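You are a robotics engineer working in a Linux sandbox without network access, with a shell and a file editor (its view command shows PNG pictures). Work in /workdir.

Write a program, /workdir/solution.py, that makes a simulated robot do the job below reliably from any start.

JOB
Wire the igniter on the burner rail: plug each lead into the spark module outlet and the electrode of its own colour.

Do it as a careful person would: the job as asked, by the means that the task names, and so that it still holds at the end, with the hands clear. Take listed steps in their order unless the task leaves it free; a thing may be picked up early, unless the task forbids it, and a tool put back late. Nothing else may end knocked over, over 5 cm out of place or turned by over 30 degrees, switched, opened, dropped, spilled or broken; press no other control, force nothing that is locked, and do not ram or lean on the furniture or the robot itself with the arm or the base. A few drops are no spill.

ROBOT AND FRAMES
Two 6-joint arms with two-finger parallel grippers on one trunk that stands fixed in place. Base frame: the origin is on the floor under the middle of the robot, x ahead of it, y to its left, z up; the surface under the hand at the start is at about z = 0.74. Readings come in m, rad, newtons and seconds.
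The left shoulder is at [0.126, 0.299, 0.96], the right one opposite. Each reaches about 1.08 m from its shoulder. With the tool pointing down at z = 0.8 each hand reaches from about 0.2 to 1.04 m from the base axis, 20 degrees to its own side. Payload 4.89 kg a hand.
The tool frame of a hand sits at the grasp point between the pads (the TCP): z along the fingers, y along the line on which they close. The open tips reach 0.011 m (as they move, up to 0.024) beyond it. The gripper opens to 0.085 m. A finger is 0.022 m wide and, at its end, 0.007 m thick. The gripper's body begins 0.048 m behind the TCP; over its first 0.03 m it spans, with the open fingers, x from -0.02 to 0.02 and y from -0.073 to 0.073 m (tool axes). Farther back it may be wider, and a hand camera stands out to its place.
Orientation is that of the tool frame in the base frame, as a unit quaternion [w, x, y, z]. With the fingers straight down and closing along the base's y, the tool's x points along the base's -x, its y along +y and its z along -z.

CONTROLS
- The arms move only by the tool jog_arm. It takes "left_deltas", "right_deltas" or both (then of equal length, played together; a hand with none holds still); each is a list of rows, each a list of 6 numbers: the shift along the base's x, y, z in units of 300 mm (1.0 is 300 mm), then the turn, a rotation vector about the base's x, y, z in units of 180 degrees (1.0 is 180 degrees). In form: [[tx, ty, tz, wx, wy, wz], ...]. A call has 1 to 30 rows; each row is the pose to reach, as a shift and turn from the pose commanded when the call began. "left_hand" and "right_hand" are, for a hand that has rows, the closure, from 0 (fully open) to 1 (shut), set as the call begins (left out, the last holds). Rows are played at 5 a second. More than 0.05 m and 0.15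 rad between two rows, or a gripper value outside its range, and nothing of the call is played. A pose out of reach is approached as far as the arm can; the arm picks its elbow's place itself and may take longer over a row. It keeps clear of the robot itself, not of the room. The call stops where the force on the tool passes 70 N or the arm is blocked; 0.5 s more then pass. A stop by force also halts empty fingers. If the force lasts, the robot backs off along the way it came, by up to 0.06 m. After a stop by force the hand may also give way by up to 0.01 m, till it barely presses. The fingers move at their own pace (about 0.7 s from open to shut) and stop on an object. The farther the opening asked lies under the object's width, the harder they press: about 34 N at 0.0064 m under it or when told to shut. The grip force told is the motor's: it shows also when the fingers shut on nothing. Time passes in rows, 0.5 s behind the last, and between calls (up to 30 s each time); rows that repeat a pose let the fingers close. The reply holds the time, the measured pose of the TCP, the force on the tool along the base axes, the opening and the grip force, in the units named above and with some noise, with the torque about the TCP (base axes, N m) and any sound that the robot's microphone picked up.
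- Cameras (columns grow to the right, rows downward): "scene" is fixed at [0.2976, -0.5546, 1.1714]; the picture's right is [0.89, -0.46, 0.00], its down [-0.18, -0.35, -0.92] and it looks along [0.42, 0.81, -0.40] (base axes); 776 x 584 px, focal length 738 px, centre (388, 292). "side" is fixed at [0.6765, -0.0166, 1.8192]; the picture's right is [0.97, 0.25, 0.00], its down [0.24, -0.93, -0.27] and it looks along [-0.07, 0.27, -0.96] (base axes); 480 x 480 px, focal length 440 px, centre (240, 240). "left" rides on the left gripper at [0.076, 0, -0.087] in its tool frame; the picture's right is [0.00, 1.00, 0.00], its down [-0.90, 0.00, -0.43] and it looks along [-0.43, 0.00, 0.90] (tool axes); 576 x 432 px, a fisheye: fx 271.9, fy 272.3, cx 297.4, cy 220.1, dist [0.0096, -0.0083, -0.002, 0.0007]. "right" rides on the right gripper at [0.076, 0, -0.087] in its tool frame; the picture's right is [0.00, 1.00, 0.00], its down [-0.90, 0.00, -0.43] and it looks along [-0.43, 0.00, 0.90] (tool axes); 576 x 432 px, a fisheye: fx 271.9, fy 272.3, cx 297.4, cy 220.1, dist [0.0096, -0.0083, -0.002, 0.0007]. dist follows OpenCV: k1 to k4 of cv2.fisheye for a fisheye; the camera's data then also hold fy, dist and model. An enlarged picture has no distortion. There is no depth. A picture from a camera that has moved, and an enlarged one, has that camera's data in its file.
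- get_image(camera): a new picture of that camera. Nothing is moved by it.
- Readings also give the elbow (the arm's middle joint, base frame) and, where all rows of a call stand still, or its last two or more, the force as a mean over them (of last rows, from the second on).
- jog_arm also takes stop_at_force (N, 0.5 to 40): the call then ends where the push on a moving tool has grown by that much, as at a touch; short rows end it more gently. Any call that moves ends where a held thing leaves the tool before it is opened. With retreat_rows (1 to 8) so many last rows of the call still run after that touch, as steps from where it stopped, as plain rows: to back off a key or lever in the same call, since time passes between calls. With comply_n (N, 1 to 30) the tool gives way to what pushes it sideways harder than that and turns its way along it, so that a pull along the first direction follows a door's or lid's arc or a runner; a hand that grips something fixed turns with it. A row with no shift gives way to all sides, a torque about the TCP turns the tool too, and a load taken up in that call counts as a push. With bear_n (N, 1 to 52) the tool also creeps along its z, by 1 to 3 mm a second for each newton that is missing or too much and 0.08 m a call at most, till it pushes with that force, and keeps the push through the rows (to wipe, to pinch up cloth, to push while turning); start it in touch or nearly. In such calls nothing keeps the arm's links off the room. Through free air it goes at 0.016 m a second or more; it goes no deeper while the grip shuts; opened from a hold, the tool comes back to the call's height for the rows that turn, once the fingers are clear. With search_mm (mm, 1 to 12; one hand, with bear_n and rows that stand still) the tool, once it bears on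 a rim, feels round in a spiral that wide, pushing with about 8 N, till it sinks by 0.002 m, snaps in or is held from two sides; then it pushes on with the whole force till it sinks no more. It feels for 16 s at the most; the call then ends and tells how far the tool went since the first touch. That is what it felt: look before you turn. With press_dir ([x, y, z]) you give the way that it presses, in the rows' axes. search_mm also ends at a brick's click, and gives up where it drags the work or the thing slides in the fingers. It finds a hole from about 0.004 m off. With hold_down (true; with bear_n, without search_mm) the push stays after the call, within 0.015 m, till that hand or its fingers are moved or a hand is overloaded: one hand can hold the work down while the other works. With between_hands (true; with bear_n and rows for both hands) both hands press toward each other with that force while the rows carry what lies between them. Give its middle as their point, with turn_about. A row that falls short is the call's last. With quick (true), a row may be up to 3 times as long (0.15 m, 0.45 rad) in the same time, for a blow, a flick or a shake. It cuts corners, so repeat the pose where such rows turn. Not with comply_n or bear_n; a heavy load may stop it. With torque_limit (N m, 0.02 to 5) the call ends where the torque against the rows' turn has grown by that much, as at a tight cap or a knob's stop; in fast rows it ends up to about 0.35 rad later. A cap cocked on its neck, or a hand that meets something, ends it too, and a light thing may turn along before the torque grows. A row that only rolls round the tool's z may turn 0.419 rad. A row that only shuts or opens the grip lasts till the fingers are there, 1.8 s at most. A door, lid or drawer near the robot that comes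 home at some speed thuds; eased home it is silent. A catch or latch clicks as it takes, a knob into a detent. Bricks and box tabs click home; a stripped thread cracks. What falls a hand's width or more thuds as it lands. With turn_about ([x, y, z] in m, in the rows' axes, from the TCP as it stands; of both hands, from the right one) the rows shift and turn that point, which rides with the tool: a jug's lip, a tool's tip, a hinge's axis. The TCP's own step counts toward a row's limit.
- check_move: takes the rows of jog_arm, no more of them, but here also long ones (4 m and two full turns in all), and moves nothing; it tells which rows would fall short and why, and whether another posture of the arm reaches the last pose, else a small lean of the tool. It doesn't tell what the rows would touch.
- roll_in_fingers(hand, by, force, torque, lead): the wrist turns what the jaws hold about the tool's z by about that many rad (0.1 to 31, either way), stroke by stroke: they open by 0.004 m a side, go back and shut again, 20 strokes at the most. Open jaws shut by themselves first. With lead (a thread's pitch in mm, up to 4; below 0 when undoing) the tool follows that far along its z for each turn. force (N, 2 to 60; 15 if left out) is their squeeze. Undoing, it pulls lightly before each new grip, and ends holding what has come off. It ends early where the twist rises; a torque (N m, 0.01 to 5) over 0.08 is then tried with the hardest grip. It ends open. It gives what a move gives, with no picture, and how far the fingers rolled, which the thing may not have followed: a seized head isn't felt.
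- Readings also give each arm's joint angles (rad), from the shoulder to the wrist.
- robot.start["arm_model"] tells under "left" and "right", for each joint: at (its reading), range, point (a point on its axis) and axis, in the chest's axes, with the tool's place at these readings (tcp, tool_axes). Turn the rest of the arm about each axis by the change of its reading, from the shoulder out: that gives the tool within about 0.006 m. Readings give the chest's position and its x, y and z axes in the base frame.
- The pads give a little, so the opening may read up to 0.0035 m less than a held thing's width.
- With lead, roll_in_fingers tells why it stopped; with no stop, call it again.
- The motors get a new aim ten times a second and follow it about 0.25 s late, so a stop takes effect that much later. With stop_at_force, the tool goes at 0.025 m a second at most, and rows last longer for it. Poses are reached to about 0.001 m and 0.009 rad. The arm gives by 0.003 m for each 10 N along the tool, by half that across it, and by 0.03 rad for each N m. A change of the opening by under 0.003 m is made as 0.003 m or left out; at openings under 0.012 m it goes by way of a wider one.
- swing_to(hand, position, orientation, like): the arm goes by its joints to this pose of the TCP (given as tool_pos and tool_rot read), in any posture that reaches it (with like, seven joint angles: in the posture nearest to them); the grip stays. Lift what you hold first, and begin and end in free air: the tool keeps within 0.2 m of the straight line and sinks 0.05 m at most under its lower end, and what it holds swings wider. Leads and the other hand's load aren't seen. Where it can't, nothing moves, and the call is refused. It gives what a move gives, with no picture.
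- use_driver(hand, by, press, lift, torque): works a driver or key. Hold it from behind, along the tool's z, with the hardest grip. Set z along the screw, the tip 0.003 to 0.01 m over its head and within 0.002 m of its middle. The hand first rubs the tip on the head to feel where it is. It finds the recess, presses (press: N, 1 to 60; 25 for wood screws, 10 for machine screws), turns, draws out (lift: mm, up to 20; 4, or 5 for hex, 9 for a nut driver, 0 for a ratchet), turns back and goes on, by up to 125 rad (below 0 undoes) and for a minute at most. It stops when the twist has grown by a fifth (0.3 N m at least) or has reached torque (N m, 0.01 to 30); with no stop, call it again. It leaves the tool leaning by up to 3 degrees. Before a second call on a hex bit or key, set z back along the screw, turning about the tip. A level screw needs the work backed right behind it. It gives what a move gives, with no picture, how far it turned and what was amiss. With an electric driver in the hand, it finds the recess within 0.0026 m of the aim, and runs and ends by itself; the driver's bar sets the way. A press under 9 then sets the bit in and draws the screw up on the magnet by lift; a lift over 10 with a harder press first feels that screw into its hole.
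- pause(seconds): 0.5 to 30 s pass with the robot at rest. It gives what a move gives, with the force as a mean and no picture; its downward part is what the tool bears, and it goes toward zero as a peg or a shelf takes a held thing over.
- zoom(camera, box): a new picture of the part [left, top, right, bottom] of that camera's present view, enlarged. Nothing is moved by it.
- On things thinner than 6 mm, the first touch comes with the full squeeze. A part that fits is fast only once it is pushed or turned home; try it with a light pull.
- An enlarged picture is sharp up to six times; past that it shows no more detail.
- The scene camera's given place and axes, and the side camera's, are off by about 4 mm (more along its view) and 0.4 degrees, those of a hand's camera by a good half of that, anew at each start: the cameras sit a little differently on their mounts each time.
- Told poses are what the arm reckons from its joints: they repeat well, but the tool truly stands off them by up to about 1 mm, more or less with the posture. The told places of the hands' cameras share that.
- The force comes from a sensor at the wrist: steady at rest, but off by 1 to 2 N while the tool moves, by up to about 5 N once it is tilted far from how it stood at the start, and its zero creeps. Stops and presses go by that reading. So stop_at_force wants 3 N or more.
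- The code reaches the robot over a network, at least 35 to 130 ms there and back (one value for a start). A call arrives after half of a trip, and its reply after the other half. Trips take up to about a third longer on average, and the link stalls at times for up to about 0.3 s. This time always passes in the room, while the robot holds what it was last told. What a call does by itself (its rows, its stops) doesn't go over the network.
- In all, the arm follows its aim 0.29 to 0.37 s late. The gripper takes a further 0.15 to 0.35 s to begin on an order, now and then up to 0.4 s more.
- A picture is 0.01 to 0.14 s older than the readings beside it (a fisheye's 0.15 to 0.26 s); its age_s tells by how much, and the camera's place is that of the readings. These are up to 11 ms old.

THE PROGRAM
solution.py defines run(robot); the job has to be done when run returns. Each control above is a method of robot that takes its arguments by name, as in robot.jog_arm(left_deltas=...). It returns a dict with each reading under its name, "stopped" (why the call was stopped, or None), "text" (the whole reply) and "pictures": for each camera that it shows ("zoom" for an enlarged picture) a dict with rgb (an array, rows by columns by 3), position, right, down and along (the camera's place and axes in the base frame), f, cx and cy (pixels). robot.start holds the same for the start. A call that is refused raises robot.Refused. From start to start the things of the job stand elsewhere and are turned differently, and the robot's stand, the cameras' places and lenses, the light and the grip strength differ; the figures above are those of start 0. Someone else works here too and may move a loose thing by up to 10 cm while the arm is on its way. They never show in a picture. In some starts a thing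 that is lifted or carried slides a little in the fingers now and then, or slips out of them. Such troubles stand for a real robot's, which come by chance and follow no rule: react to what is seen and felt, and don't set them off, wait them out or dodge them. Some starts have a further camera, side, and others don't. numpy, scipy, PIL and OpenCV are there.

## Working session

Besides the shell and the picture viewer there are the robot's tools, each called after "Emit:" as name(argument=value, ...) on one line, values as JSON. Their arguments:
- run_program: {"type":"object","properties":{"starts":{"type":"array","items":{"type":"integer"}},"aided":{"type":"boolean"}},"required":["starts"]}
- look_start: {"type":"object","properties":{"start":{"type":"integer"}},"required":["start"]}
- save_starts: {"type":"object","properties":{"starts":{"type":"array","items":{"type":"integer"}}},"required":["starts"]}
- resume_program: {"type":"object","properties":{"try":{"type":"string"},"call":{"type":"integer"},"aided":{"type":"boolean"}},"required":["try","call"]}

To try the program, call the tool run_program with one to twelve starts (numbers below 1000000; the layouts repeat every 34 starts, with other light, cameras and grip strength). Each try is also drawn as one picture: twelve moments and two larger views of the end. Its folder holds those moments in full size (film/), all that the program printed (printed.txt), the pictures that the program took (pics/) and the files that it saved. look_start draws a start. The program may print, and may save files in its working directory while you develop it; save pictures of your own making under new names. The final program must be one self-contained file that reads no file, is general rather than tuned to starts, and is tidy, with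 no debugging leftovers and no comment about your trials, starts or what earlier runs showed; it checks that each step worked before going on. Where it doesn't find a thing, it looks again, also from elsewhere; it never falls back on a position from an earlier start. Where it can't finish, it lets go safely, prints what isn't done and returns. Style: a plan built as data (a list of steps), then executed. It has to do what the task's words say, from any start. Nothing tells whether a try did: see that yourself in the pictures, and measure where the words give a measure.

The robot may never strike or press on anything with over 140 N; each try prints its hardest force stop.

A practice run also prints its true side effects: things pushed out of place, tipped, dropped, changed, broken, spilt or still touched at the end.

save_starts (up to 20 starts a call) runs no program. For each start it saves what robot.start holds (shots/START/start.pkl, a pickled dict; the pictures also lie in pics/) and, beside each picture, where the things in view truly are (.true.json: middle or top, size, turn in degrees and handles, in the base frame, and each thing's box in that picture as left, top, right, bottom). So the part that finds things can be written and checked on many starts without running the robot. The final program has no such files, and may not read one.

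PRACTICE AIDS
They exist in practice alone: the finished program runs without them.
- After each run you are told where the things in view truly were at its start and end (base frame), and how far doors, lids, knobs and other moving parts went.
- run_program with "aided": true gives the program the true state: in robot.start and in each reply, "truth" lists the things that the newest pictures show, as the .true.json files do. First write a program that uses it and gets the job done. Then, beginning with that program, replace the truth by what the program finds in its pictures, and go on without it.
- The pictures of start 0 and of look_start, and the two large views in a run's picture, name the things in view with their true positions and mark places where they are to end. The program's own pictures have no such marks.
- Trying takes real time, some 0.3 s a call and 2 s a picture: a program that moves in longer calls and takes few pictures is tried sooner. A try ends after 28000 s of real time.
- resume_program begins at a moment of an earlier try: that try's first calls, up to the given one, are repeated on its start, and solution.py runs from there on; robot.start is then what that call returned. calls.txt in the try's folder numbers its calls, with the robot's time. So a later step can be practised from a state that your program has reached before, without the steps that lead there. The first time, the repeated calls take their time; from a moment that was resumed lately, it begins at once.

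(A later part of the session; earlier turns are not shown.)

```bash
cd /workdir && ls && wc -l src/*.py && cat build.sh && cat src/a_head.py src/b_picture.py
```

```text
__pycache__
build.sh
dev
m1.png
m2.png
pics
runs
shots
solution.py
src
start0
summ.py
   79 src/a_head.py
   99 src/b_picture.py
  148 src/c_rail.py
  172 src/d_plug.py
  171 src/e_arm.py
  128 src/f_bench.py
  429 src/g_job.py
 1226 total
#!/bin/sh
cd /workdir
if [ "$1" = final ]; then cat src/*.py > solution.py; else cat src/*.py dev/hook.py > solution.py; fi
python -m py_compile solution.py && wc -l solution.py
"""Wire the igniter: plug each lead into the outlet and the electrode of its colour.

The left hand does the work and looks with its own camera. A lying plug is taken with the
fingers leaning back over its cord, so that a quarter turn of the wrist stands it on its pin.
"""
from contextlib import suppress
from dataclasses import dataclass
from functools import cache, cached_property
from itertools import permutations, product

import cv2
import numpy as np
from scipy import ndimage
from scipy.optimize import least_squares
from scipy.spatial.transform import Rotation

COLOURS = ("red", "green", "blue", "yellow")
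UP = np.array([0.0, 0.0, 1.0])
TABLE_HEIGHT = 0.74

# The rail in its own axes: x from the outlets to the burners, z up from the sockets' mouths.
SOCKET_HEIGHT = 0.0525
SOCKETS = np.array([[-0.065, 0.034 * k, 0.0] for k in (-1.5, -0.5, 0.5, 1.5)]
                   + [[0.007, 0.076 * k, 0.0] for k in (-1.5, -0.5, 0.5, 1.5)])
ROWS = {"outlet": (0, 1, 2, 3), "electrode": (4, 5, 6, 7)}
HOLE_RADIUS = 0.003
RAIL_PARTS = ([((0.0, 0.0, -0.0445), (0.2, 0.31, 0.016)), ((-0.07, 0.0, -0.02), (0.046, 0.142, 0.04))]
              + [((x, y, -0.02), (width, width, 0.04)) for x, width in ((0.007, 0.02), (0.06, 0.05))
                 for y in SOCKETS[4:, 1]])
TRAY_SIZE, TRAY_RIM, TRAY_WALL, TRAY_FLOOR = (0.24, 0.27), 0.014, 0.004, 0.004

# A plug's outline as (distance behind the body's front face, radius) for its three parts.
PIN_LENGTH, BODY_LENGTH, BODY_RADIUS, CORD_RADIUS = 0.014, 0.027, 0.0065, 0.0018
PIN = ((-0.014, 0.0008), (-0.0125, 0.0018), (0.0, 0.0018))
BODY = ((0.0, 0.0052), (0.0011, 0.0065), (0.026, 0.0065), (0.028, 0.0035))
SLEEVE = ((0.028, 0.0035), (0.036, 0.00255))
COLOURED = 0.29

# The gripper: its pads' half width, and how far their tips reach past the TCP when nearly shut.
FULL_OPENING, PAD, FINGERTIP = 0.085, 0.011, 0.0237
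WIDE, OPENINGS = 0.04, (0.03, 0.022)
GRASP_DEPTHS = (0.007, 0.006, 0.005, 0.0035)
FIRM_BITE = 0.004  # least depth of a grasp that can push a plug home
LEANS = np.radians((45, 50, 40, 35, 30, 25, 20, 10, 0, -15, -30))
SIDE_TURNS = (0.0, 0.35, -0.35, 0.7, -0.7, 1.05, -1.05)

CRUISE = 0.17  # height over the table at which the TCP passes over all cords
HOVER = 0.06  # height of a carried pin over the sockets
TOUCH = 0.001  # how far into a floor the fingertips may aim, as they stop at a touch
WALL_MARGIN = 0.04
CORD_REACH = 0.26  # farthest that a plug is laid from its lead's other end
ATTEMPTS, TIME_LIMIT = 7, 2400.0
PARKING = np.array([0.38, -0.45, 1.1])


def unit(v):
    return v / np.maximum(np.linalg.norm(v, axis=-1, keepdims=True), 1e-12)


def turn(vector):
    return Rotation.from_rotvec(vector).as_matrix()


def yawed(angle):
    return turn([0.0, 0.0, angle])


def heading(angle):
    return np.array([np.cos(angle), np.sin(angle), 0.0])


def wrapped(angle):
    return (angle + np.pi) % (2 * np.pi) - np.pi


def grid(*axes):
    return np.stack(np.meshgrid(*axes, indexing="ij"), -1)


# ---------------------------------------------------------------- pictures

def table_white(rgb):
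    """The camera's colour cast, from the bright and nearly grey pixels."""
    pixels = rgb.reshape(-1, 3).astype(float)
    top = pixels.max(1)
    grey = (top - pixels.min(1) < 0.35 * top) & (top < 250) & (top > 0.55 * np.percentile(top, 95))
    if grey.sum() < 200:
        return np.ones(3)
    return np.median(pixels[grey] / pixels[grey].mean(1, keepdims=True), axis=0)


def excess(rgb, colour):
    """By how much a colour stands out in pixels."""
    r, g, b = np.moveaxis(rgb, -1, 0)
    if colour == "red":
        amount = r - np.maximum(g, b) - 0.6 * np.abs(g - b)
    elif colour == "green":
        amount = 1.4 * (g - np.maximum(r, b))
    elif colour == "blue":
        amount = b - 0.5 * (r + g) - 0.8 * np.maximum(r - g, 0)
    else:
        amount = np.minimum(1.5 * g - b - 0.5 * r, r - b - 2 * np.maximum(g - r, 0))
    return np.maximum(amount, 0)


class Picture:
    """A white-balanced picture with its camera model."""

    def __init__(self, data, white=None):
        white = table_white(data["rgb"]) if white is None else white
        self.rgb = cv2.GaussianBlur(data["rgb"].astype(np.float32), (0, 0), 0.7) / white.astype(np.float32)
        self.position = np.array(data["position"], float)
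        u, _, vt = np.linalg.svd(np.array([data["right"], data["down"], data["along"]], float))
        self.axes = u @ vt
        self.focal = np.array([data["f"], data.get("fy", data["f"])], float)
        self.centre = np.array([data["cx"], data["cy"]], float) - 0.5
        self.dist = np.array(data["dist"], float) if data.get("model") == "fisheye" else None
        self.maps = {}

    def remount(self, tool_axes, error):
        """Correct the camera's place by a shift and a turn, given in the tool's axes."""
        self.position = self.position + tool_axes @ error[:3]
        self.axes = self.axes @ turn(tool_axes @ error[3:]).T
        return self

    def bend(self, angle):
        return 1 + angle ** 2 * np.polyval(self.dist[::-1], angle ** 2)

    def project(self, points):
        local = (np.asarray(points) - self.position) @ self.axes.T
        if self.dist is None:
            scale = 1 / np.maximum(local[..., 2], 1e-4)
        else:
            off_axis = np.maximum(np.hypot(local[..., 0], local[..., 1]), 1e-9)
            angle = np.minimum(np.arctan2(off_axis, local[..., 2]), 1.6)
            scale = angle * self.bend(angle) / off_axis
        return self.centre + self.focal * local[..., :2] * scale[..., None]

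    def rays(self, pixels):
        flat = (np.asarray(pixels, float) - self.centre) / self.focal
        if self.dist is not None:
            bent = np.maximum(np.linalg.norm(flat, axis=-1, keepdims=True), 1e-9)
            angle = bent
            for _ in range(5):
                angle = bent / self.bend(angle)
            flat = flat * np.tan(np.minimum(angle, 1.5)) / bent
        return unit(np.concatenate([flat, np.ones_like(flat[..., :1])], -1)) @ self.axes

    def at_height(self, pixels, z):
        rays = self.rays(pixels)
        return self.position + rays * ((z - self.position[2]) / np.minimum(rays[..., 2:], -1e-3))

    def shows(self, points, margin=0):
        pixels = self.project(points)
        return np.all((pixels >= margin) & (pixels <= np.array(self.rgb.shape[1::-1]) - 1 - margin), axis=-1)

    def strength(self, colour):
        """How much each pixel has of a colour, whatever its shading: about 0.5 on a plug."""
        if colour not in self.maps:
            self.maps[colour] = excess(self.rgb, colour) / (self.rgb.max(2) + 12)
        return self.maps[colour]

    def sample(self, image, points):
        return read(image, self.project(points))


def read(image, pixels):
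    """An image's values at pixel places, 0 outside it."""
    if image.ndim == 3:
        return np.stack([read(image[..., k], pixels) for k in range(image.shape[2])], -1)
    return ndimage.map_coordinates(image, [pixels[..., 1], pixels[..., 0]], order=1)


def ground(z, step):
    """A level grid of points over all that the arms can reach."""
    return grid(np.arange(0.2, 1.25, step), np.arange(-0.7, 1.3, step), [z])[:, :, 0]
```

```bash
cd /workdir && cat src/c_rail.py src/d_plug.py
```

```text
# ---------------------------------------------------------------- finding the rail, table and trays

@dataclass
class Rail:
    origin: np.ndarray
    yaw: float

    def to_base(self, points):
        return self.origin + np.asarray(points) @ yawed(self.yaw).T

    @property
    def sockets(self):
        return self.to_base(SOCKETS)


def find_rail(picture, z):
    """How many sockets' coloured patches fit the rail's pattern, and the rail's rough pose."""
    step = 0.0015
    points = ground(z, step)
    pixels = picture.project(points)
    patches = []
    for colour in COLOURS:
        mask = ndimage.binary_fill_holes(read(picture.strength(colour), pixels) > 0.22)
        mask = cv2.morphologyEx(mask.astype(np.uint8), cv2.MORPH_OPEN, np.ones((5, 5), np.uint8))
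        _, _, stats, middles = cv2.connectedComponentsWithStats(mask)
        for (_, _, width, height, area), (column, row) in zip(stats[1:], middles[1:]):
            if area * step ** 2 > 1.2e-4 and max(width, height) * step < 0.045:
                patches.append(complex(*points[0, 0, :2]) + step * complex(row, column))
    patches, layout = np.array(patches), SOCKETS[:, 0] + 1j * SOCKETS[:, 1]
    best, rail = 0.0, None
    for first, second in permutations(patches, 2):
        for a, b in permutations(layout, 2):
            if a.imag < b.imag and abs(abs(second - first) - abs(b - a)) < 0.008:
                spin = np.exp(1j * np.angle((second - first) / (b - a)))
                misses = np.abs((first + spin * (layout - a))[:, None] - patches).min(1)
                votes = np.clip(1.2 - misses / 0.01, 0, 1).sum()
                if votes > best:
                    origin = (first + second - spin * (a + b)) / 2
                    best, rail = votes, Rail(np.array([origin.real, origin.imag, z]), float(np.angle(spin)))
    return best, rail


def socket_colours(pictures, rail):
    """Which socket of each row has which colour."""
    ring = np.array([0.007 * heading(a) for a in np.linspace(0, 2 * np.pi, 12, endpoint=False)])
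    seen = {colour: sum(p.sample(p.strength(colour), rail.sockets[:, None] + ring).mean(1) for p in pictures)
            / len(pictures) for colour in COLOURS}
    found = {}
    for row, members in ROWS.items():
        order = max(permutations(members), key=lambda o: sum(seen[c][k] for c, k in zip(COLOURS, o)))
        found.update({(c, row): k for c, k in zip(COLOURS, order) if seen[c][k] > 0.1})
    return found


def find_holes(picture, rail, colours, reach):
    """The pixels of the open holes that show within reach of where the rail's pose puts them."""
    step, half = 0.0003, 24
    span = np.arange(-half, half + 1) * step
    pattern = np.clip((np.hypot(*np.meshgrid(span, span)) - HOLE_RADIUS) / 0.001 + 0.5, 0, 1).astype(np.float32)
    count = half + int(reach / step)
    span = np.arange(-count, count + 1) * step
    holes = {}
    for (colour, _), index in colours.items():
        if not picture.shows(rail.sockets[index], 12):
            continue
        patch = picture.sample(picture.strength(colour), rail.to_base(SOCKETS[index] + grid(span, span, [0])[:, :, 0]))
        match = cv2.matchTemplate(patch, pattern, cv2.TM_CCOEFF_NORMED)
        row, column = np.unravel_index(match.argmax(), match.shape)
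        window = patch[row:row + 2 * half + 1, column:column + 2 * half + 1]
        if match[row, column] > 0.7 and np.median(window) > 0.15 and 0 < min(row, column) \
                and max(row, column) < len(match) - 1:
            row, column = ndimage.center_of_mass(np.maximum(match - match[row, column] + 0.08, 0))
            shift = np.array([row + half - count, column + half - count, 0]) * step
            holes[index] = picture.project(rail.to_base(SOCKETS[index] + shift))
    return holes


def fit_rail_and_mount(views, rail):
    """The rail's pose and the error of the camera's mount that together explain all holes seen.

    A view is (picture, tool axes, holes). Also returns the misses, in metres.
    """
    def misses(x):
        sockets = Rail(x[:3], x[3]).sockets
        found = []
        for picture, tool_axes, holes in views:
            rays = picture.rays(list(holes.values())) @ turn(tool_axes @ x[7:]).T
            found.append(np.cross(sockets[list(holes)] - picture.position - tool_axes @ x[4:7], rays))
        return np.concatenate(found)

    def errors(x):
        return np.r_[misses(x).ravel() / 0.0005, x[4:7] / 0.003, x[7:] / 0.004]

    x = least_squares(errors, np.r_[rail.origin, rail.yaw, np.zeros(6)], loss="soft_l1", x_scale=0.001).x
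    return Rail(x[:3], x[3]), x[4:], np.linalg.norm(misses(x), axis=1)


def shifted_rail(picture, rail, holes):
    """The rail's pose moved over the table so as to fit the holes of one picture."""
    seen = picture.at_height(list(holes.values()), rail.origin[2])

    def errors(x):
        moved = Rail(rail.origin + [x[0], x[1], 0], rail.yaw + x[2])
        return np.r_[(moved.sockets[list(holes)] - seen)[:, :2].ravel() / 0.0005, x[2] / 0.02]

    x = least_squares(errors, np.zeros(3), loss="soft_l1", x_scale=0.001).x
    return Rail(rail.origin + [x[0], x[1], 0], rail.yaw + x[2])


def find_table(picture, z):
    """The lowest and the highest corner of as much of the table's top as shows."""
    points = ground(z, 0.004)
    rgb = picture.sample(picture.rgb, points)
    top = rgb.max(2)
    grey = (top - rgb.min(2) < 0.2 * top) & (top > 0.5 * np.percentile(picture.rgb.max(2), 95))
    labels, count = ndimage.label(ndimage.binary_opening(grey, np.ones((5, 5))))
    if count == 0:
        return None
    seen = points[labels == 1 + np.bincount(labels.ravel())[1:].argmax()][:, :2]
    return np.percentile(seen, [0.2, 99.8], axis=0)


@dataclass
class Tray:
    middle: np.ndarray
    yaw: float
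    size: np.ndarray


def find_trays(picture, z, table):
    """The trays that show whole and near: brown rectangles on the table."""
    step = 0.0015
    points = ground(z + TRAY_RIM, step)
    r, g, b = np.moveaxis(picture.sample(picture.rgb, points), -1, 0)
    brown = (r - b > 0.24 * (r + 12)) & np.all((points[..., :2] > table[0] + 0.006) & (points[..., :2] < table[1]), -1)
    brown = cv2.morphologyEx(brown.astype(np.uint8), cv2.MORPH_CLOSE, np.ones((3, 3), np.uint8))
    brown = cv2.morphologyEx(ndimage.binary_fill_holes(brown).astype(np.uint8), cv2.MORPH_OPEN,
                             cv2.getStructuringElement(cv2.MORPH_ELLIPSE, (13, 13)))
    trays = []
    for outline in cv2.findContours(brown, cv2.RETR_EXTERNAL, cv2.CHAIN_APPROX_NONE)[0]:
        edge = points[outline[:, 0, 1], outline[:, 0, 0], :2].astype(np.float32)
        middle, size, angle = cv2.minAreaRect(edge)
        if np.abs(np.sort(size) - TRAY_SIZE).max() < 0.02 and np.linalg.norm(middle - picture.position[:2]) < 0.25:
            size = np.array(TRAY_SIZE if size[0] < size[1] else TRAY_SIZE[::-1])
            trays.append(Tray(np.r_[middle, z], np.radians(angle), size))
    return trays


# ---------------------------------------------------------------- finding plugs

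@dataclass(eq=False)
class Plug:
    """The middle of the body's front face, and the direction from the pin to the cord."""
    front: np.ndarray
    axis: np.ndarray

    def at(self, distance):
        return self.front + np.multiply.outer(distance, self.axis)

    @property
    def yaw(self):
        return np.arctan2(self.axis[1], self.axis[0])

    @property
    def middle(self):
        return self.at(BODY_LENGTH / 2)

    def moved(self, change):
        axis = turn(change[3:]) @ self.axis
        return Plug(self.middle + change[:3] - axis * BODY_LENGTH / 2, axis)


def plug_patches(picture, colour, z):
    """Rays through the near patches of a colour that are as thick as a plug on a table at that height."""
    depth = cv2.distanceTransform((picture.strength(colour) > COLOURED).astype(np.uint8), cv2.DIST_L2, 5)
    rows, columns = np.nonzero(depth > 1.5)
    distance = np.linalg.norm(picture.at_height(np.c_[columns, rows], z) - picture.position, axis=1)
    thick = np.zeros(depth.shape, np.uint8)
    thick[rows, columns] = (depth[rows, columns] * distance / picture.focal[0] > 0.0042) & (distance < 0.55)
    _, _, stats, middles = cv2.connectedComponentsWithStats(thick)
    return [picture.rays(middle) for middle, area in zip(middles[1:], stats[1:, 4]) if area > 5]


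def along_ray(picture, ray, heights):
    return picture.position + ray * ((heights - picture.position[2]) / ray[2])[:, None]


def filled(picture, colour, fronts, axes, places):
    """The share of places (along the axis, aside of it) on plugs at these poses that have the colour."""
    along, aside = np.array(list(places)).T[..., None]
    fronts, axes = fronts[..., None, :], axes[..., None, :]
    points = fronts + along * axes + aside * unit(np.cross(axes, fronts - picture.position))
    return np.clip((picture.sample(picture.strength(colour), points) - COLOURED) / 0.14 + 0.5, 0, 1).mean(-1)


def likeness(picture, colour, fronts, axes):
    """How well plugs at these poses match the picture: 1 where colour fills them and nothing else."""
    inside = [(s, t) for s in (0.002, 0.008, 0.014, 0.02, 0.025) for t in (-0.0045, 0, 0.0045)]
    inside += [(s, 0) for s in (0.03, 0.032, 0.034, 0.037, 0.04)]
    outside = [(s, t) for s in (0.002, 0.014, 0.025) for t in (-0.009, 0.009)]
    outside += [(s, t) for s in (0.034, 0.038) for t in (-0.0058, 0.0058)]
    outside += [(s, t) for s in (-0.007, -0.011) for t in (-0.003, 0, 0.003)]
    return filled(picture, colour, fronts, axes, inside) - filled(picture, colour, fronts, axes, outside)


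def height_in_socket(pictures, colour, socket):
    """How far over its seat a plug stands in slanting views of a socket, or None if there is no plug."""
    def share(heights, asides):
        return np.mean([filled(picture, colour, socket, UP, product(heights, asides)) for picture in pictures])

    if share((0.018, 0.022, 0.026), (-0.004, 0.0, 0.004)) < 0.5:
        return None
    return next((lift for lift in (0.0, 0.004, 0.008) if share([0.033 + lift], (-0.005, 0.005)) < 0.5), 0.012)


def best_plug(pictures, colour, middles, rises):
    """Of all plugs about these middles, turned any way, the one most like the pictures."""
    way, rise = np.moveaxis(grid(np.radians(np.arange(0, 360, 7.5)), np.radians(rises)).reshape(-1, 2), -1, 0)
    axes = np.c_[np.cos(way) * np.cos(rise), np.sin(way) * np.cos(rise), np.sin(rise)]
    fronts = np.reshape(middles, (-1, 1, 1, 3)) - axes * np.array([0.011, 0.0135, 0.016])[:, None, None]
    axes = np.broadcast_to(axes, fronts.shape).reshape(-1, 3)
    fronts = fronts.reshape(-1, 3)
    scores = np.mean([likeness(picture, colour, fronts, axes) for picture in pictures], axis=0)
    return scores.max(), Plug(fronts[scores.argmax()], axes[scores.argmax()])


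def plug_on_ray(picture, colour, ray, z):
    """The likeliest plug that a single picture shows along a ray, over a table at that height."""
    return best_plug([picture], colour, along_ray(picture, ray, z + np.array([0.011, 0.025, 0.045])), (0, 35, 60))


def outline(picture, plug):
    """Points on the outline of a plug's body and sleeve, with the outward directions in the picture."""
    first = unit(np.cross(plug.axis, plug.front - picture.position))
    angles = np.linspace(0, 2 * np.pi, 72, endpoint=False)[:, None]
    circle = np.cos(angles) * first + np.sin(angles) * np.cross(plug.axis, first)
    parts = []
    for part in (BODY, SLEEVE, PIN):
        points = np.concatenate([plug.at(s) + radius * circle for s, radius in part])
        points = points[cv2.convexHull(picture.project(points).astype(np.float32), returnPoints=False).ravel()]
        parts.append(np.r_[points, points[:1]])
    hulls = [picture.project(points).astype(np.float32) for points in parts]
    spacing = 0.0007 * picture.focal[0] / np.linalg.norm(plug.middle - picture.position)
    found = []
    for k in (0, 1):
        run = np.r_[0, np.cumsum(np.linalg.norm(np.diff(hulls[k], axis=0), axis=1))]
        for length in np.arange(0.5 * spacing, run[-1], spacing):
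            i = np.searchsorted(run, length) - 1
            point = parts[k][i] + (parts[k][i + 1] - parts[k][i]) * (length - run[i]) / (run[i + 1] - run[i])
            dx, dy = unit(hulls[k][i + 1] - hulls[k][i])
            pixel = tuple(map(float, picture.project(point)))
            hidden = any(cv2.pointPolygonTest(hulls[j], pixel, True) > -spacing for j in range(3) if j != k)
            if not hidden and (point - plug.front) @ plug.axis < SLEEVE[-1][0] - 0.001:
                found.append(np.r_[point, dy, -dx])
    return np.array(found)[:, :3], np.array(found)[:, 3:]


def edges(picture, colour, plug, reach, held):
    """Outline points of a plug, each with the normal of a plane through the camera and the true edge."""
    points, outward = outline(picture, plug)
    if held:
        along = (points - plug.front) @ plug.axis
        aside = (points - plug.front) @ unit(np.cross(plug.axis, plug.front - picture.position))
        free = (along < 0.003) | (np.abs(aside) < 0.0052)
        points, outward = points[free], outward[free]
    scale = picture.focal[0] / np.linalg.norm(plug.middle - picture.position)
    steps = np.arange(-reach * scale - 3, reach * scale + 3.01, 0.5)
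    pixels = picture.project(points)
    rgb = read(picture.rgb, pixels[:, None] + steps[:, None] * outward[:, None])
    amount = excess(rgb, colour)
    strength = amount / (rgb.max(2) + 12)
    fall = -ndimage.gaussian_filter1d(amount, 2.0, axis=1, order=1, mode="nearest")
    within = ndimage.shift(strength, (0, 6), order=0, mode="nearest")
    beyond = ndimage.shift(strength, (0, -6), order=0, mode="nearest")
    fall = np.maximum(fall, 0) * np.clip((within - beyond) / 0.15, 0, 1) * (within > COLOURED)
    peak = (fall * np.exp(-0.5 * (steps / steps[-1]) ** 2)).argmax(1)
    near = fall * (np.abs(np.arange(len(steps)) - peak[:, None]) <= 3)
    seen = near.sum(1) > 1.5
    pixels = (pixels + outward * (near @ steps / np.maximum(near.sum(1), 1e-9))[:, None])[seen]
    tangent = outward[seen] @ [[0, 1], [-1, 0]]
    return points[seen], unit(np.cross(picture.rays(pixels), picture.rays(pixels + tangent))), len(points)


def fit_plug(pictures, colour, plug, held=False, doubt=(0.01, 0.5)):
    """Fit a plug to its outlines. Returns it and the share of each outline that it explains.

    doubt is how far (m, rad) the given pose may be off.
    """
    start = plug
    for reach in (0.003, 0.003, 0.0015, 0.001, 0.0006, 0.0006):
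        seen = [edges(picture, colour, plug, reach, held) for picture in pictures]
        points, normals = (np.concatenate([s[k] for s in seen]) for k in (0, 1))
        gaps = [np.sum((s[0] - picture.position) * s[1], 1) for s, picture in zip(seen, pictures)]
        slopes = np.c_[normals, np.cross(points - plug.middle, normals)]
        prior = 1 / np.repeat(doubt, 3)
        drift = np.r_[plug.middle - start.middle, np.cross(start.axis, plug.axis)]
        change = np.zeros(6)
        for _ in range(6):
            misses = np.concatenate(gaps) + slopes @ change
            weights = 1 / 0.0003 / np.sqrt(1 + (misses / (reach / 4)) ** 2)
            change = np.linalg.lstsq(np.r_[slopes * weights[:, None], np.diag(prior)],
                                     -np.r_[np.concatenate(gaps) * weights, drift * prior], rcond=None)[0]
        plug = plug.moved(change)
    return plug, np.array([np.sum(np.abs(gap) < 0.0005) / s[2] for gap, s in zip(gaps, seen)])


def trace_cord(pictures, colour, plug, z):
    """Points along a plug's cord, from the sleeve on, for as far as two pictures show it over height z."""
    points, way = [plug.at(SLEEVE[-1][0])], plug.axis
    bends = grid(*[np.linspace(-0.6, 0.6, 11)] * 3).reshape(-1, 3)
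    while len(points) < 20:
        ways = unit(way + bends)
        probes = points[-1] + ways[:, None] * np.array([[0.003], [0.006], [0.009]])
        seen = np.min([p.sample(p.strength(colour), probes).mean(1) for p in pictures], axis=0)
        best = np.argmax(seen + 0.3 * ways @ way - (probes[:, 1, 2] < z))
        if seen[best] < 0.6 * COLOURED:
            break
        points.append(probes[best, 1])
        way = ways[best]
    return np.array(points)
```

```bash
cd /workdir && cat src/e_arm.py src/f_bench.py
```

```text
# ---------------------------------------------------------------- the arm

class Trouble(Exception):
    """A step did not work out."""


class Lost(Trouble):
    """A thing was not found, although it was looked for everywhere."""


class Misfit(Trouble):
    """Things at the rail are not as they were thought to be."""


@dataclass
class Pose:
    """A place of the TCP. The fingers lean by pitch from straight down towards the heading yaw."""
    position: np.ndarray
    yaw: float
    pitch: float

    @cached_property
    def axes(self):
        return yawed(self.yaw) @ turn([0.0, -self.pitch, 0.0]) * [-1.0, 1.0, -1.0]

    def shifted(self, shift):
        return Pose(self.position + shift, self.yaw, self.pitch)

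    def at_height(self, z):
        return self.shifted((z - self.position[2]) * UP)

    def blend(self, goal, share):
        return Pose(self.position + share * (goal.position - self.position),
                    self.yaw + share * (goal.yaw - self.yaw), self.pitch + share * (goal.pitch - self.pitch))

    def way_to(self, goal, step=0.04, angle=0.13):
        turning = np.hypot(goal.yaw - self.yaw, goal.pitch - self.pitch)
        count = int(max(np.linalg.norm(goal.position - self.position) / step, turning / angle)) + 1
        return [self.blend(goal, k / count) for k in range(1, count + 1)]

    def to_base(self, plug):
        return Plug(self.position + self.axes @ plug.front, self.axes @ plug.axis)

    def to_tool(self, plug):
        return Plug((plug.front - self.position) @ self.axes, plug.axis @ self.axes)


class Arm:
    def __init__(self, robot, side):
        self.robot, self.side, self.reply = robot, side, robot.start
        model = robot.start["arm_model"][side]
        chest, chest_axes = np.array(robot.start["chest position"]), np.array(robot.start["chest axes"])
        self.turning = [k for k, (low, high) in enumerate(model["range"]) if high > low]
        self.zero, self.limits, points, axes = (np.array(model[key])[self.turning]
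                                                for key in ("at", "range", "point", "axis"))
        self.points = chest + np.r_[points, [model["tcp"]]] @ chest_axes
        self.joint_axes = unit(axes @ chest_axes)
        self.tool_axes = (np.array(model["tool_axes"]) @ chest_axes).T
        self.trust_readings()

    def reading(self, name):
        return np.array(self.reply[f"{self.side}_{name}"])

    @property
    def measured(self):
        return self.reading("tool_pos"), Rotation.from_quat(np.roll(self.reading("tool_rot"), -1)).as_matrix()

    @property
    def gap(self):
        return float(self.reading("finger_gap"))

    def trust_readings(self):
        position, self.axes = self.measured
        yaw = np.arctan2(-self.axes[0, 1], self.axes[1, 1])
        self.pose = self.unwound(Pose(position, yaw, np.arctan2(-self.axes[2, 0], -self.axes[2, 2])))

    def unwound(self, pose):
        """The same pose with its yaw within half a turn of the arm's own bearing."""
        x, y, _ = pose.position - self.points[1]
        bearing = np.arctan2(y, x)
        return Pose(pose.position, bearing + wrapped(pose.yaw - bearing), pose.pitch)

    def chain(self, angles):
        """The joints' points with the TCP, the joints' axes and the tool's axes."""
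        total, points, axes = np.eye(3), [self.points[0]], []
        turns = turn(self.joint_axes * (angles - self.zero)[:, None])
        for axis, link, own in zip(self.joint_axes, np.diff(self.points, axis=0), turns):
            axes.append(total @ axis)
            total = total @ own
            points.append(points[-1] + total @ link)
        return np.array(points), np.array(axes), total @ self.tool_axes

    def joints_at(self, goal):
        """Where the joints are once the arm has gone to a pose, or None if it is out of easy reach."""
        angles = self.reading("joint angles")[self.turning]
        way = self.pose.way_to(self.unwound(goal), 0.06, 0.25)
        for pose in way + way[-1:] * 6:
            points, axes, tool_axes = self.chain(angles)
            miss = np.r_[pose.position - points[-1], 0.3 * Rotation.from_matrix(pose.axes @ tool_axes.T).as_rotvec()]
            slopes = np.c_[np.cross(axes, points[-1] - points[:-1]), 0.3 * axes].T
            change = np.linalg.solve(slopes.T @ slopes + 1e-4 * np.eye(len(angles)), slopes.T @ miss)
            angles = np.clip(angles + np.clip(change, -0.4, 0.4), *(self.limits + [0.05, -0.05]).T)
        return points if np.linalg.norm(miss) < 0.0005 and angles[2] > 0.3 else None

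    def jog(self, rows, opening=None, **options):
        if opening is not None:
            options[f"{self.side}_hand"] = 1 - opening / FULL_OPENING
        self.reply = self.robot.jog_arm(**{f"{self.side}_deltas": np.array(rows).tolist()}, **options)
        return not self.reply["stopped"]

    def move(self, goal, opening=None, guard=None, rest=0, step=0.04):
        """Go straight to a pose and stay for rest rows. False if a push of guard N or the like stops it."""
        way = self.pose.way_to(self.unwound(goal), step)
        way += way[-1:] * rest
        options = {"stop_at_force": guard} if guard else {}
        # The force reading drifts as the tool tilts, so a guarded tilt is made in short calls.
        count = 4 if guard and abs(goal.pitch - self.pose.pitch) > 0.5 else 22
        for first in range(0, len(way), count):
            part = way[first:first + count]
            rows = [np.r_[(pose.position - self.pose.position) / 0.3,
                          Rotation.from_matrix(pose.axes @ self.axes.T).as_rotvec() / np.pi] for pose in part]
            if not self.jog(rows, opening, **options):
                self.trust_readings()
                return False
            self.pose, self.axes = part[-1], part[-1].axes
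        if np.linalg.norm(self.measured[0] - self.pose.position) > (0.002 if rest else 0.015):
            self.trust_readings()
        return True

    def grip(self, opening):
        self.jog(np.zeros((1, 6)), opening)

    def press(self, force, **options):
        """Press straight down. Tells whether something snapped in."""
        self.jog(np.zeros((11, 6)), bear_n=force, press_dir=[0, 0, -1], **options)
        self.trust_readings()
        return "heard: snap" in self.reply["text"]


class Eye:
    """The camera on an arm's hand."""

    def __init__(self, arm):
        self.arm, self.white, self.error = arm, None, np.zeros(6)
        self.lens = Picture(arm.robot.start["pictures"][arm.side])
        position, axes = arm.measured
        self.lens.position, self.lens.axes = (self.lens.position - position) @ axes, self.lens.axes @ axes

    def viewpoint(self, target, distance, yaw, pitch, aside=0.0):
        """The pose that shows a point just clear of the fingers, aside of them by that slope."""
        pose = Pose(target, yaw, pitch)
        return pose.shifted(-pose.axes @ (self.lens.position + distance * unit(np.array([-0.18, aside, 1.0]))))

    def develop(self, data):
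        if self.white is None:
            self.white = table_white(data["rgb"])
        return Picture(data, self.white).remount(self.arm.measured[1], self.error)

    def whole(self):
        return self.develop(self.arm.robot.get_image(camera=self.arm.side)["pictures"][self.arm.side])

    def close(self, target, radius):
        """An enlarged picture of what lies within a radius of a point."""
        position, axes = self.arm.measured
        local = (target - position) @ axes
        half = np.clip(self.lens.focal[0] * np.arctan(radius / np.linalg.norm(local - self.lens.position)), 48, 150)
        middle = np.clip(self.lens.project(local), half, np.array(self.lens.rgb.shape[1::-1]) - half)
        box = [int(edge) for edge in np.r_[middle - half, middle + half]]
        return self.develop(self.arm.robot.zoom(camera=self.arm.side, box=box)["pictures"]["zoom"])


# ---------------------------------------------------------------- what stands where, and how the hand fits in

@cache
def hand_spheres(opening):
    """Spheres (x, y, z, radius) in the tool's axes that cover the gripper, its camera and its tips' way as they shut."""
    h = opening / 2
    half = [(x, y, FINGERTIP - 0.0015, 0.0015) for x in (-0.0095, -0.003, 0.003, 0.0095)
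            for y in np.arange(h + 0.006, BODY_RADIUS, -0.0045)]
    half += [(x, h + 0.0065, z, 0.007) for x in (-0.0045, 0.0045) for z in (0.012, 0.002, -0.008)]
    half += [(x, h + 0.011, -0.021, 0.012) for x in (-0.008, 0.008)]
    half += [(0, h + 0.024, -0.027, 0.012), (0, h + 0.032, -0.047, 0.014), (0, 0.052, -0.07, 0.02),
             (0, 0.015, -0.045, 0.022), (0, 0.02, -0.075, 0.028)]
    middle = [(0, 0, -0.105, 0.043), (0, 0, -0.145, 0.043), (0, 0, -0.19, 0.052), (0, 0, -0.242, 0.068),
              (0.082, 0, -0.099, 0.027), (0.055, 0, -0.11, 0.018)]
    return np.r_[half, np.multiply(half, (1, -1, 1, 1)), middle]


class Obstacles:
    """Boxes, each given as (middle, yaw, size)."""

    def __init__(self, boxes):
        self.middles, yaws, self.sizes = (np.array(column) for column in zip(*boxes))
        self.axes = turn(yaws[:, None] * UP)

    def distance(self, points):
        local = np.einsum("pbi,bij->pbj", points[:, None] - self.middles, self.axes)
        beyond = np.abs(local) - self.sizes / 2
        return (np.linalg.norm(np.maximum(beyond, 0), axis=-1) + np.minimum(beyond.max(-1), 0)).min(1)

    def clearance(self, poses, opening):
        spheres = hand_spheres(opening)
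        return min((self.distance(pose.position + spheres[:, :3] @ pose.axes.T) - spheres[:, 3]).min()
                   for pose in poses)


class Bench:
    """All that is known of the things on the table."""

    def __init__(self):
        self.rail, self.table, self.colours, self.trays = None, None, {}, []
        self.seated, self.standing = set(), {}
        self.loose = {colour: [] for colour in COLOURS}

    @property
    def height(self):
        return TABLE_HEIGHT if self.rail is None else self.rail.origin[2] - SOCKET_HEIGHT

    def socket(self, name):
        return self.rail.sockets[self.colours[name]]

    @property
    def open_sockets(self):
        return {name: index for name, index in self.colours.items() if name not in self.seated}

    def note_furniture(self, picture):
        seen = find_table(picture, self.height)
        if seen is not None:
            both = seen if self.table is None else np.r_[seen, self.table]
            self.table = np.array([both.min(0), both.max(0)])
            for tray in find_trays(picture, self.height, self.table):
                self.trays = [old for old in self.trays if np.linalg.norm(old.middle - tray.middle) > 0.2] + [tray]

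    def loose_plugs(self, picture, colour, on_sockets=False):
        """What looks like a loose plug of a colour, as (likeness, rough pose).

        A socket's coloured cap looks much the same, so open sockets are left out unless asked for.
        """
        taken = [self.socket(name) + s * UP for name in self.seated if name[0] == colour for s in (0, 0.015, 0.03)]
        taken += [self.socket(name) for name in self.open_sockets if name[0] == colour and not on_sockets]
        found = [plug_on_ray(picture, colour, ray, self.height) for ray in plug_patches(picture, colour, self.height)
                 if all(np.linalg.norm(np.cross(point - picture.position, ray)) > 0.013 for point in taken)]
        return [(score, plug) for score, plug in found if score > 0.55]

    def obstacles(self, others=(), floors=True):
        """The rail with its plugs, the trays' rims and other plugs; with floors, also what these lie on."""
        parts = RAIL_PARTS + [(SOCKETS[self.colours[name]] + 0.021 * UP, (0.013, 0.013, 0.042)) for name in self.seated]
        boxes = [(self.rail.to_base(middle), self.rail.yaw, size) for middle, size in parts]
        for tray, side in product(self.trays, np.r_[np.eye(2), -np.eye(2)]):
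            middle = tray.middle + yawed(tray.yaw)[:, :2] @ (side * (tray.size - TRAY_WALL) / 2)
            boxes.append((middle, tray.yaw, (*np.where(side, TRAY_WALL, tray.size) + 0.005, 2 * TRAY_RIM)))
        boxes += [(plug.middle, plug.yaw, (BODY_LENGTH, 2 * BODY_RADIUS, 2 * BODY_RADIUS)) for plug in others]
        if floors:
            boxes.append(((0.0, 0.0, self.height - 0.5 - TOUCH), 0.0, (4.0, 4.0, 1.0)))
            boxes += [(tray.middle - TOUCH * UP, tray.yaw, (*tray.size, 2 * TRAY_FLOOR)) for tray in self.trays]
        return Obstacles(boxes)

    def within_walls(self, joints):
        """Walls may stand at the table's far edge and at its sides, so the wrist keeps within them."""
        if self.table is None:
            return True
        (_, right), (far, left) = self.table
        x, y, _ = joints[3:].T
        return x.max() < far - WALL_MARGIN and right + WALL_MARGIN < y.min() and y.max() < left - WALL_MARGIN


@dataclass(frozen=True)
class Grasp:
    """A way to take a plug: the fingers lean back over its cord and reach by depth past its axis."""
    yaw: float
    lean: float
    depth: float
    opening: float

    def pose(self, plug):
        rise = np.arctan2(plug.axis[2], plug.axis @ heading(self.yaw))
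        across = np.cos(rise) * UP - np.sin(rise) * heading(self.yaw)
        tips = plug.at(0.004 + PAD * np.cos(self.lean)) + across * (PAD * abs(np.sin(self.lean)) - self.depth)
        pose = Pose(tips, self.yaw, rise - self.lean)
        return pose.shifted(-FINGERTIP * pose.axes[:, 2])


def placing(held, point, yaw, rise):
    """The pose that puts a held plug's front at a point, with its axis at that rise."""
    pose = Pose(point, yaw, rise - np.arctan2(-held.axis[2], -held.axis[0]))
    return pose.shifted(-pose.axes @ held.front)


def bite(held):
    """How far the pads reach past the axis of a held plug."""
    across = unit(np.cross(held.axis, (0.0, -1.0, 0.0)))
    return abs(across[0]) * PAD + across[2] * FINGERTIP - across @ held.front


def nominal_hold(lean):
    plug = Plug(np.zeros(3), heading(0.0))
    return Grasp(0.0, lean, GRASP_DEPTHS[1], 0.0).pose(plug).to_tool(plug)
```

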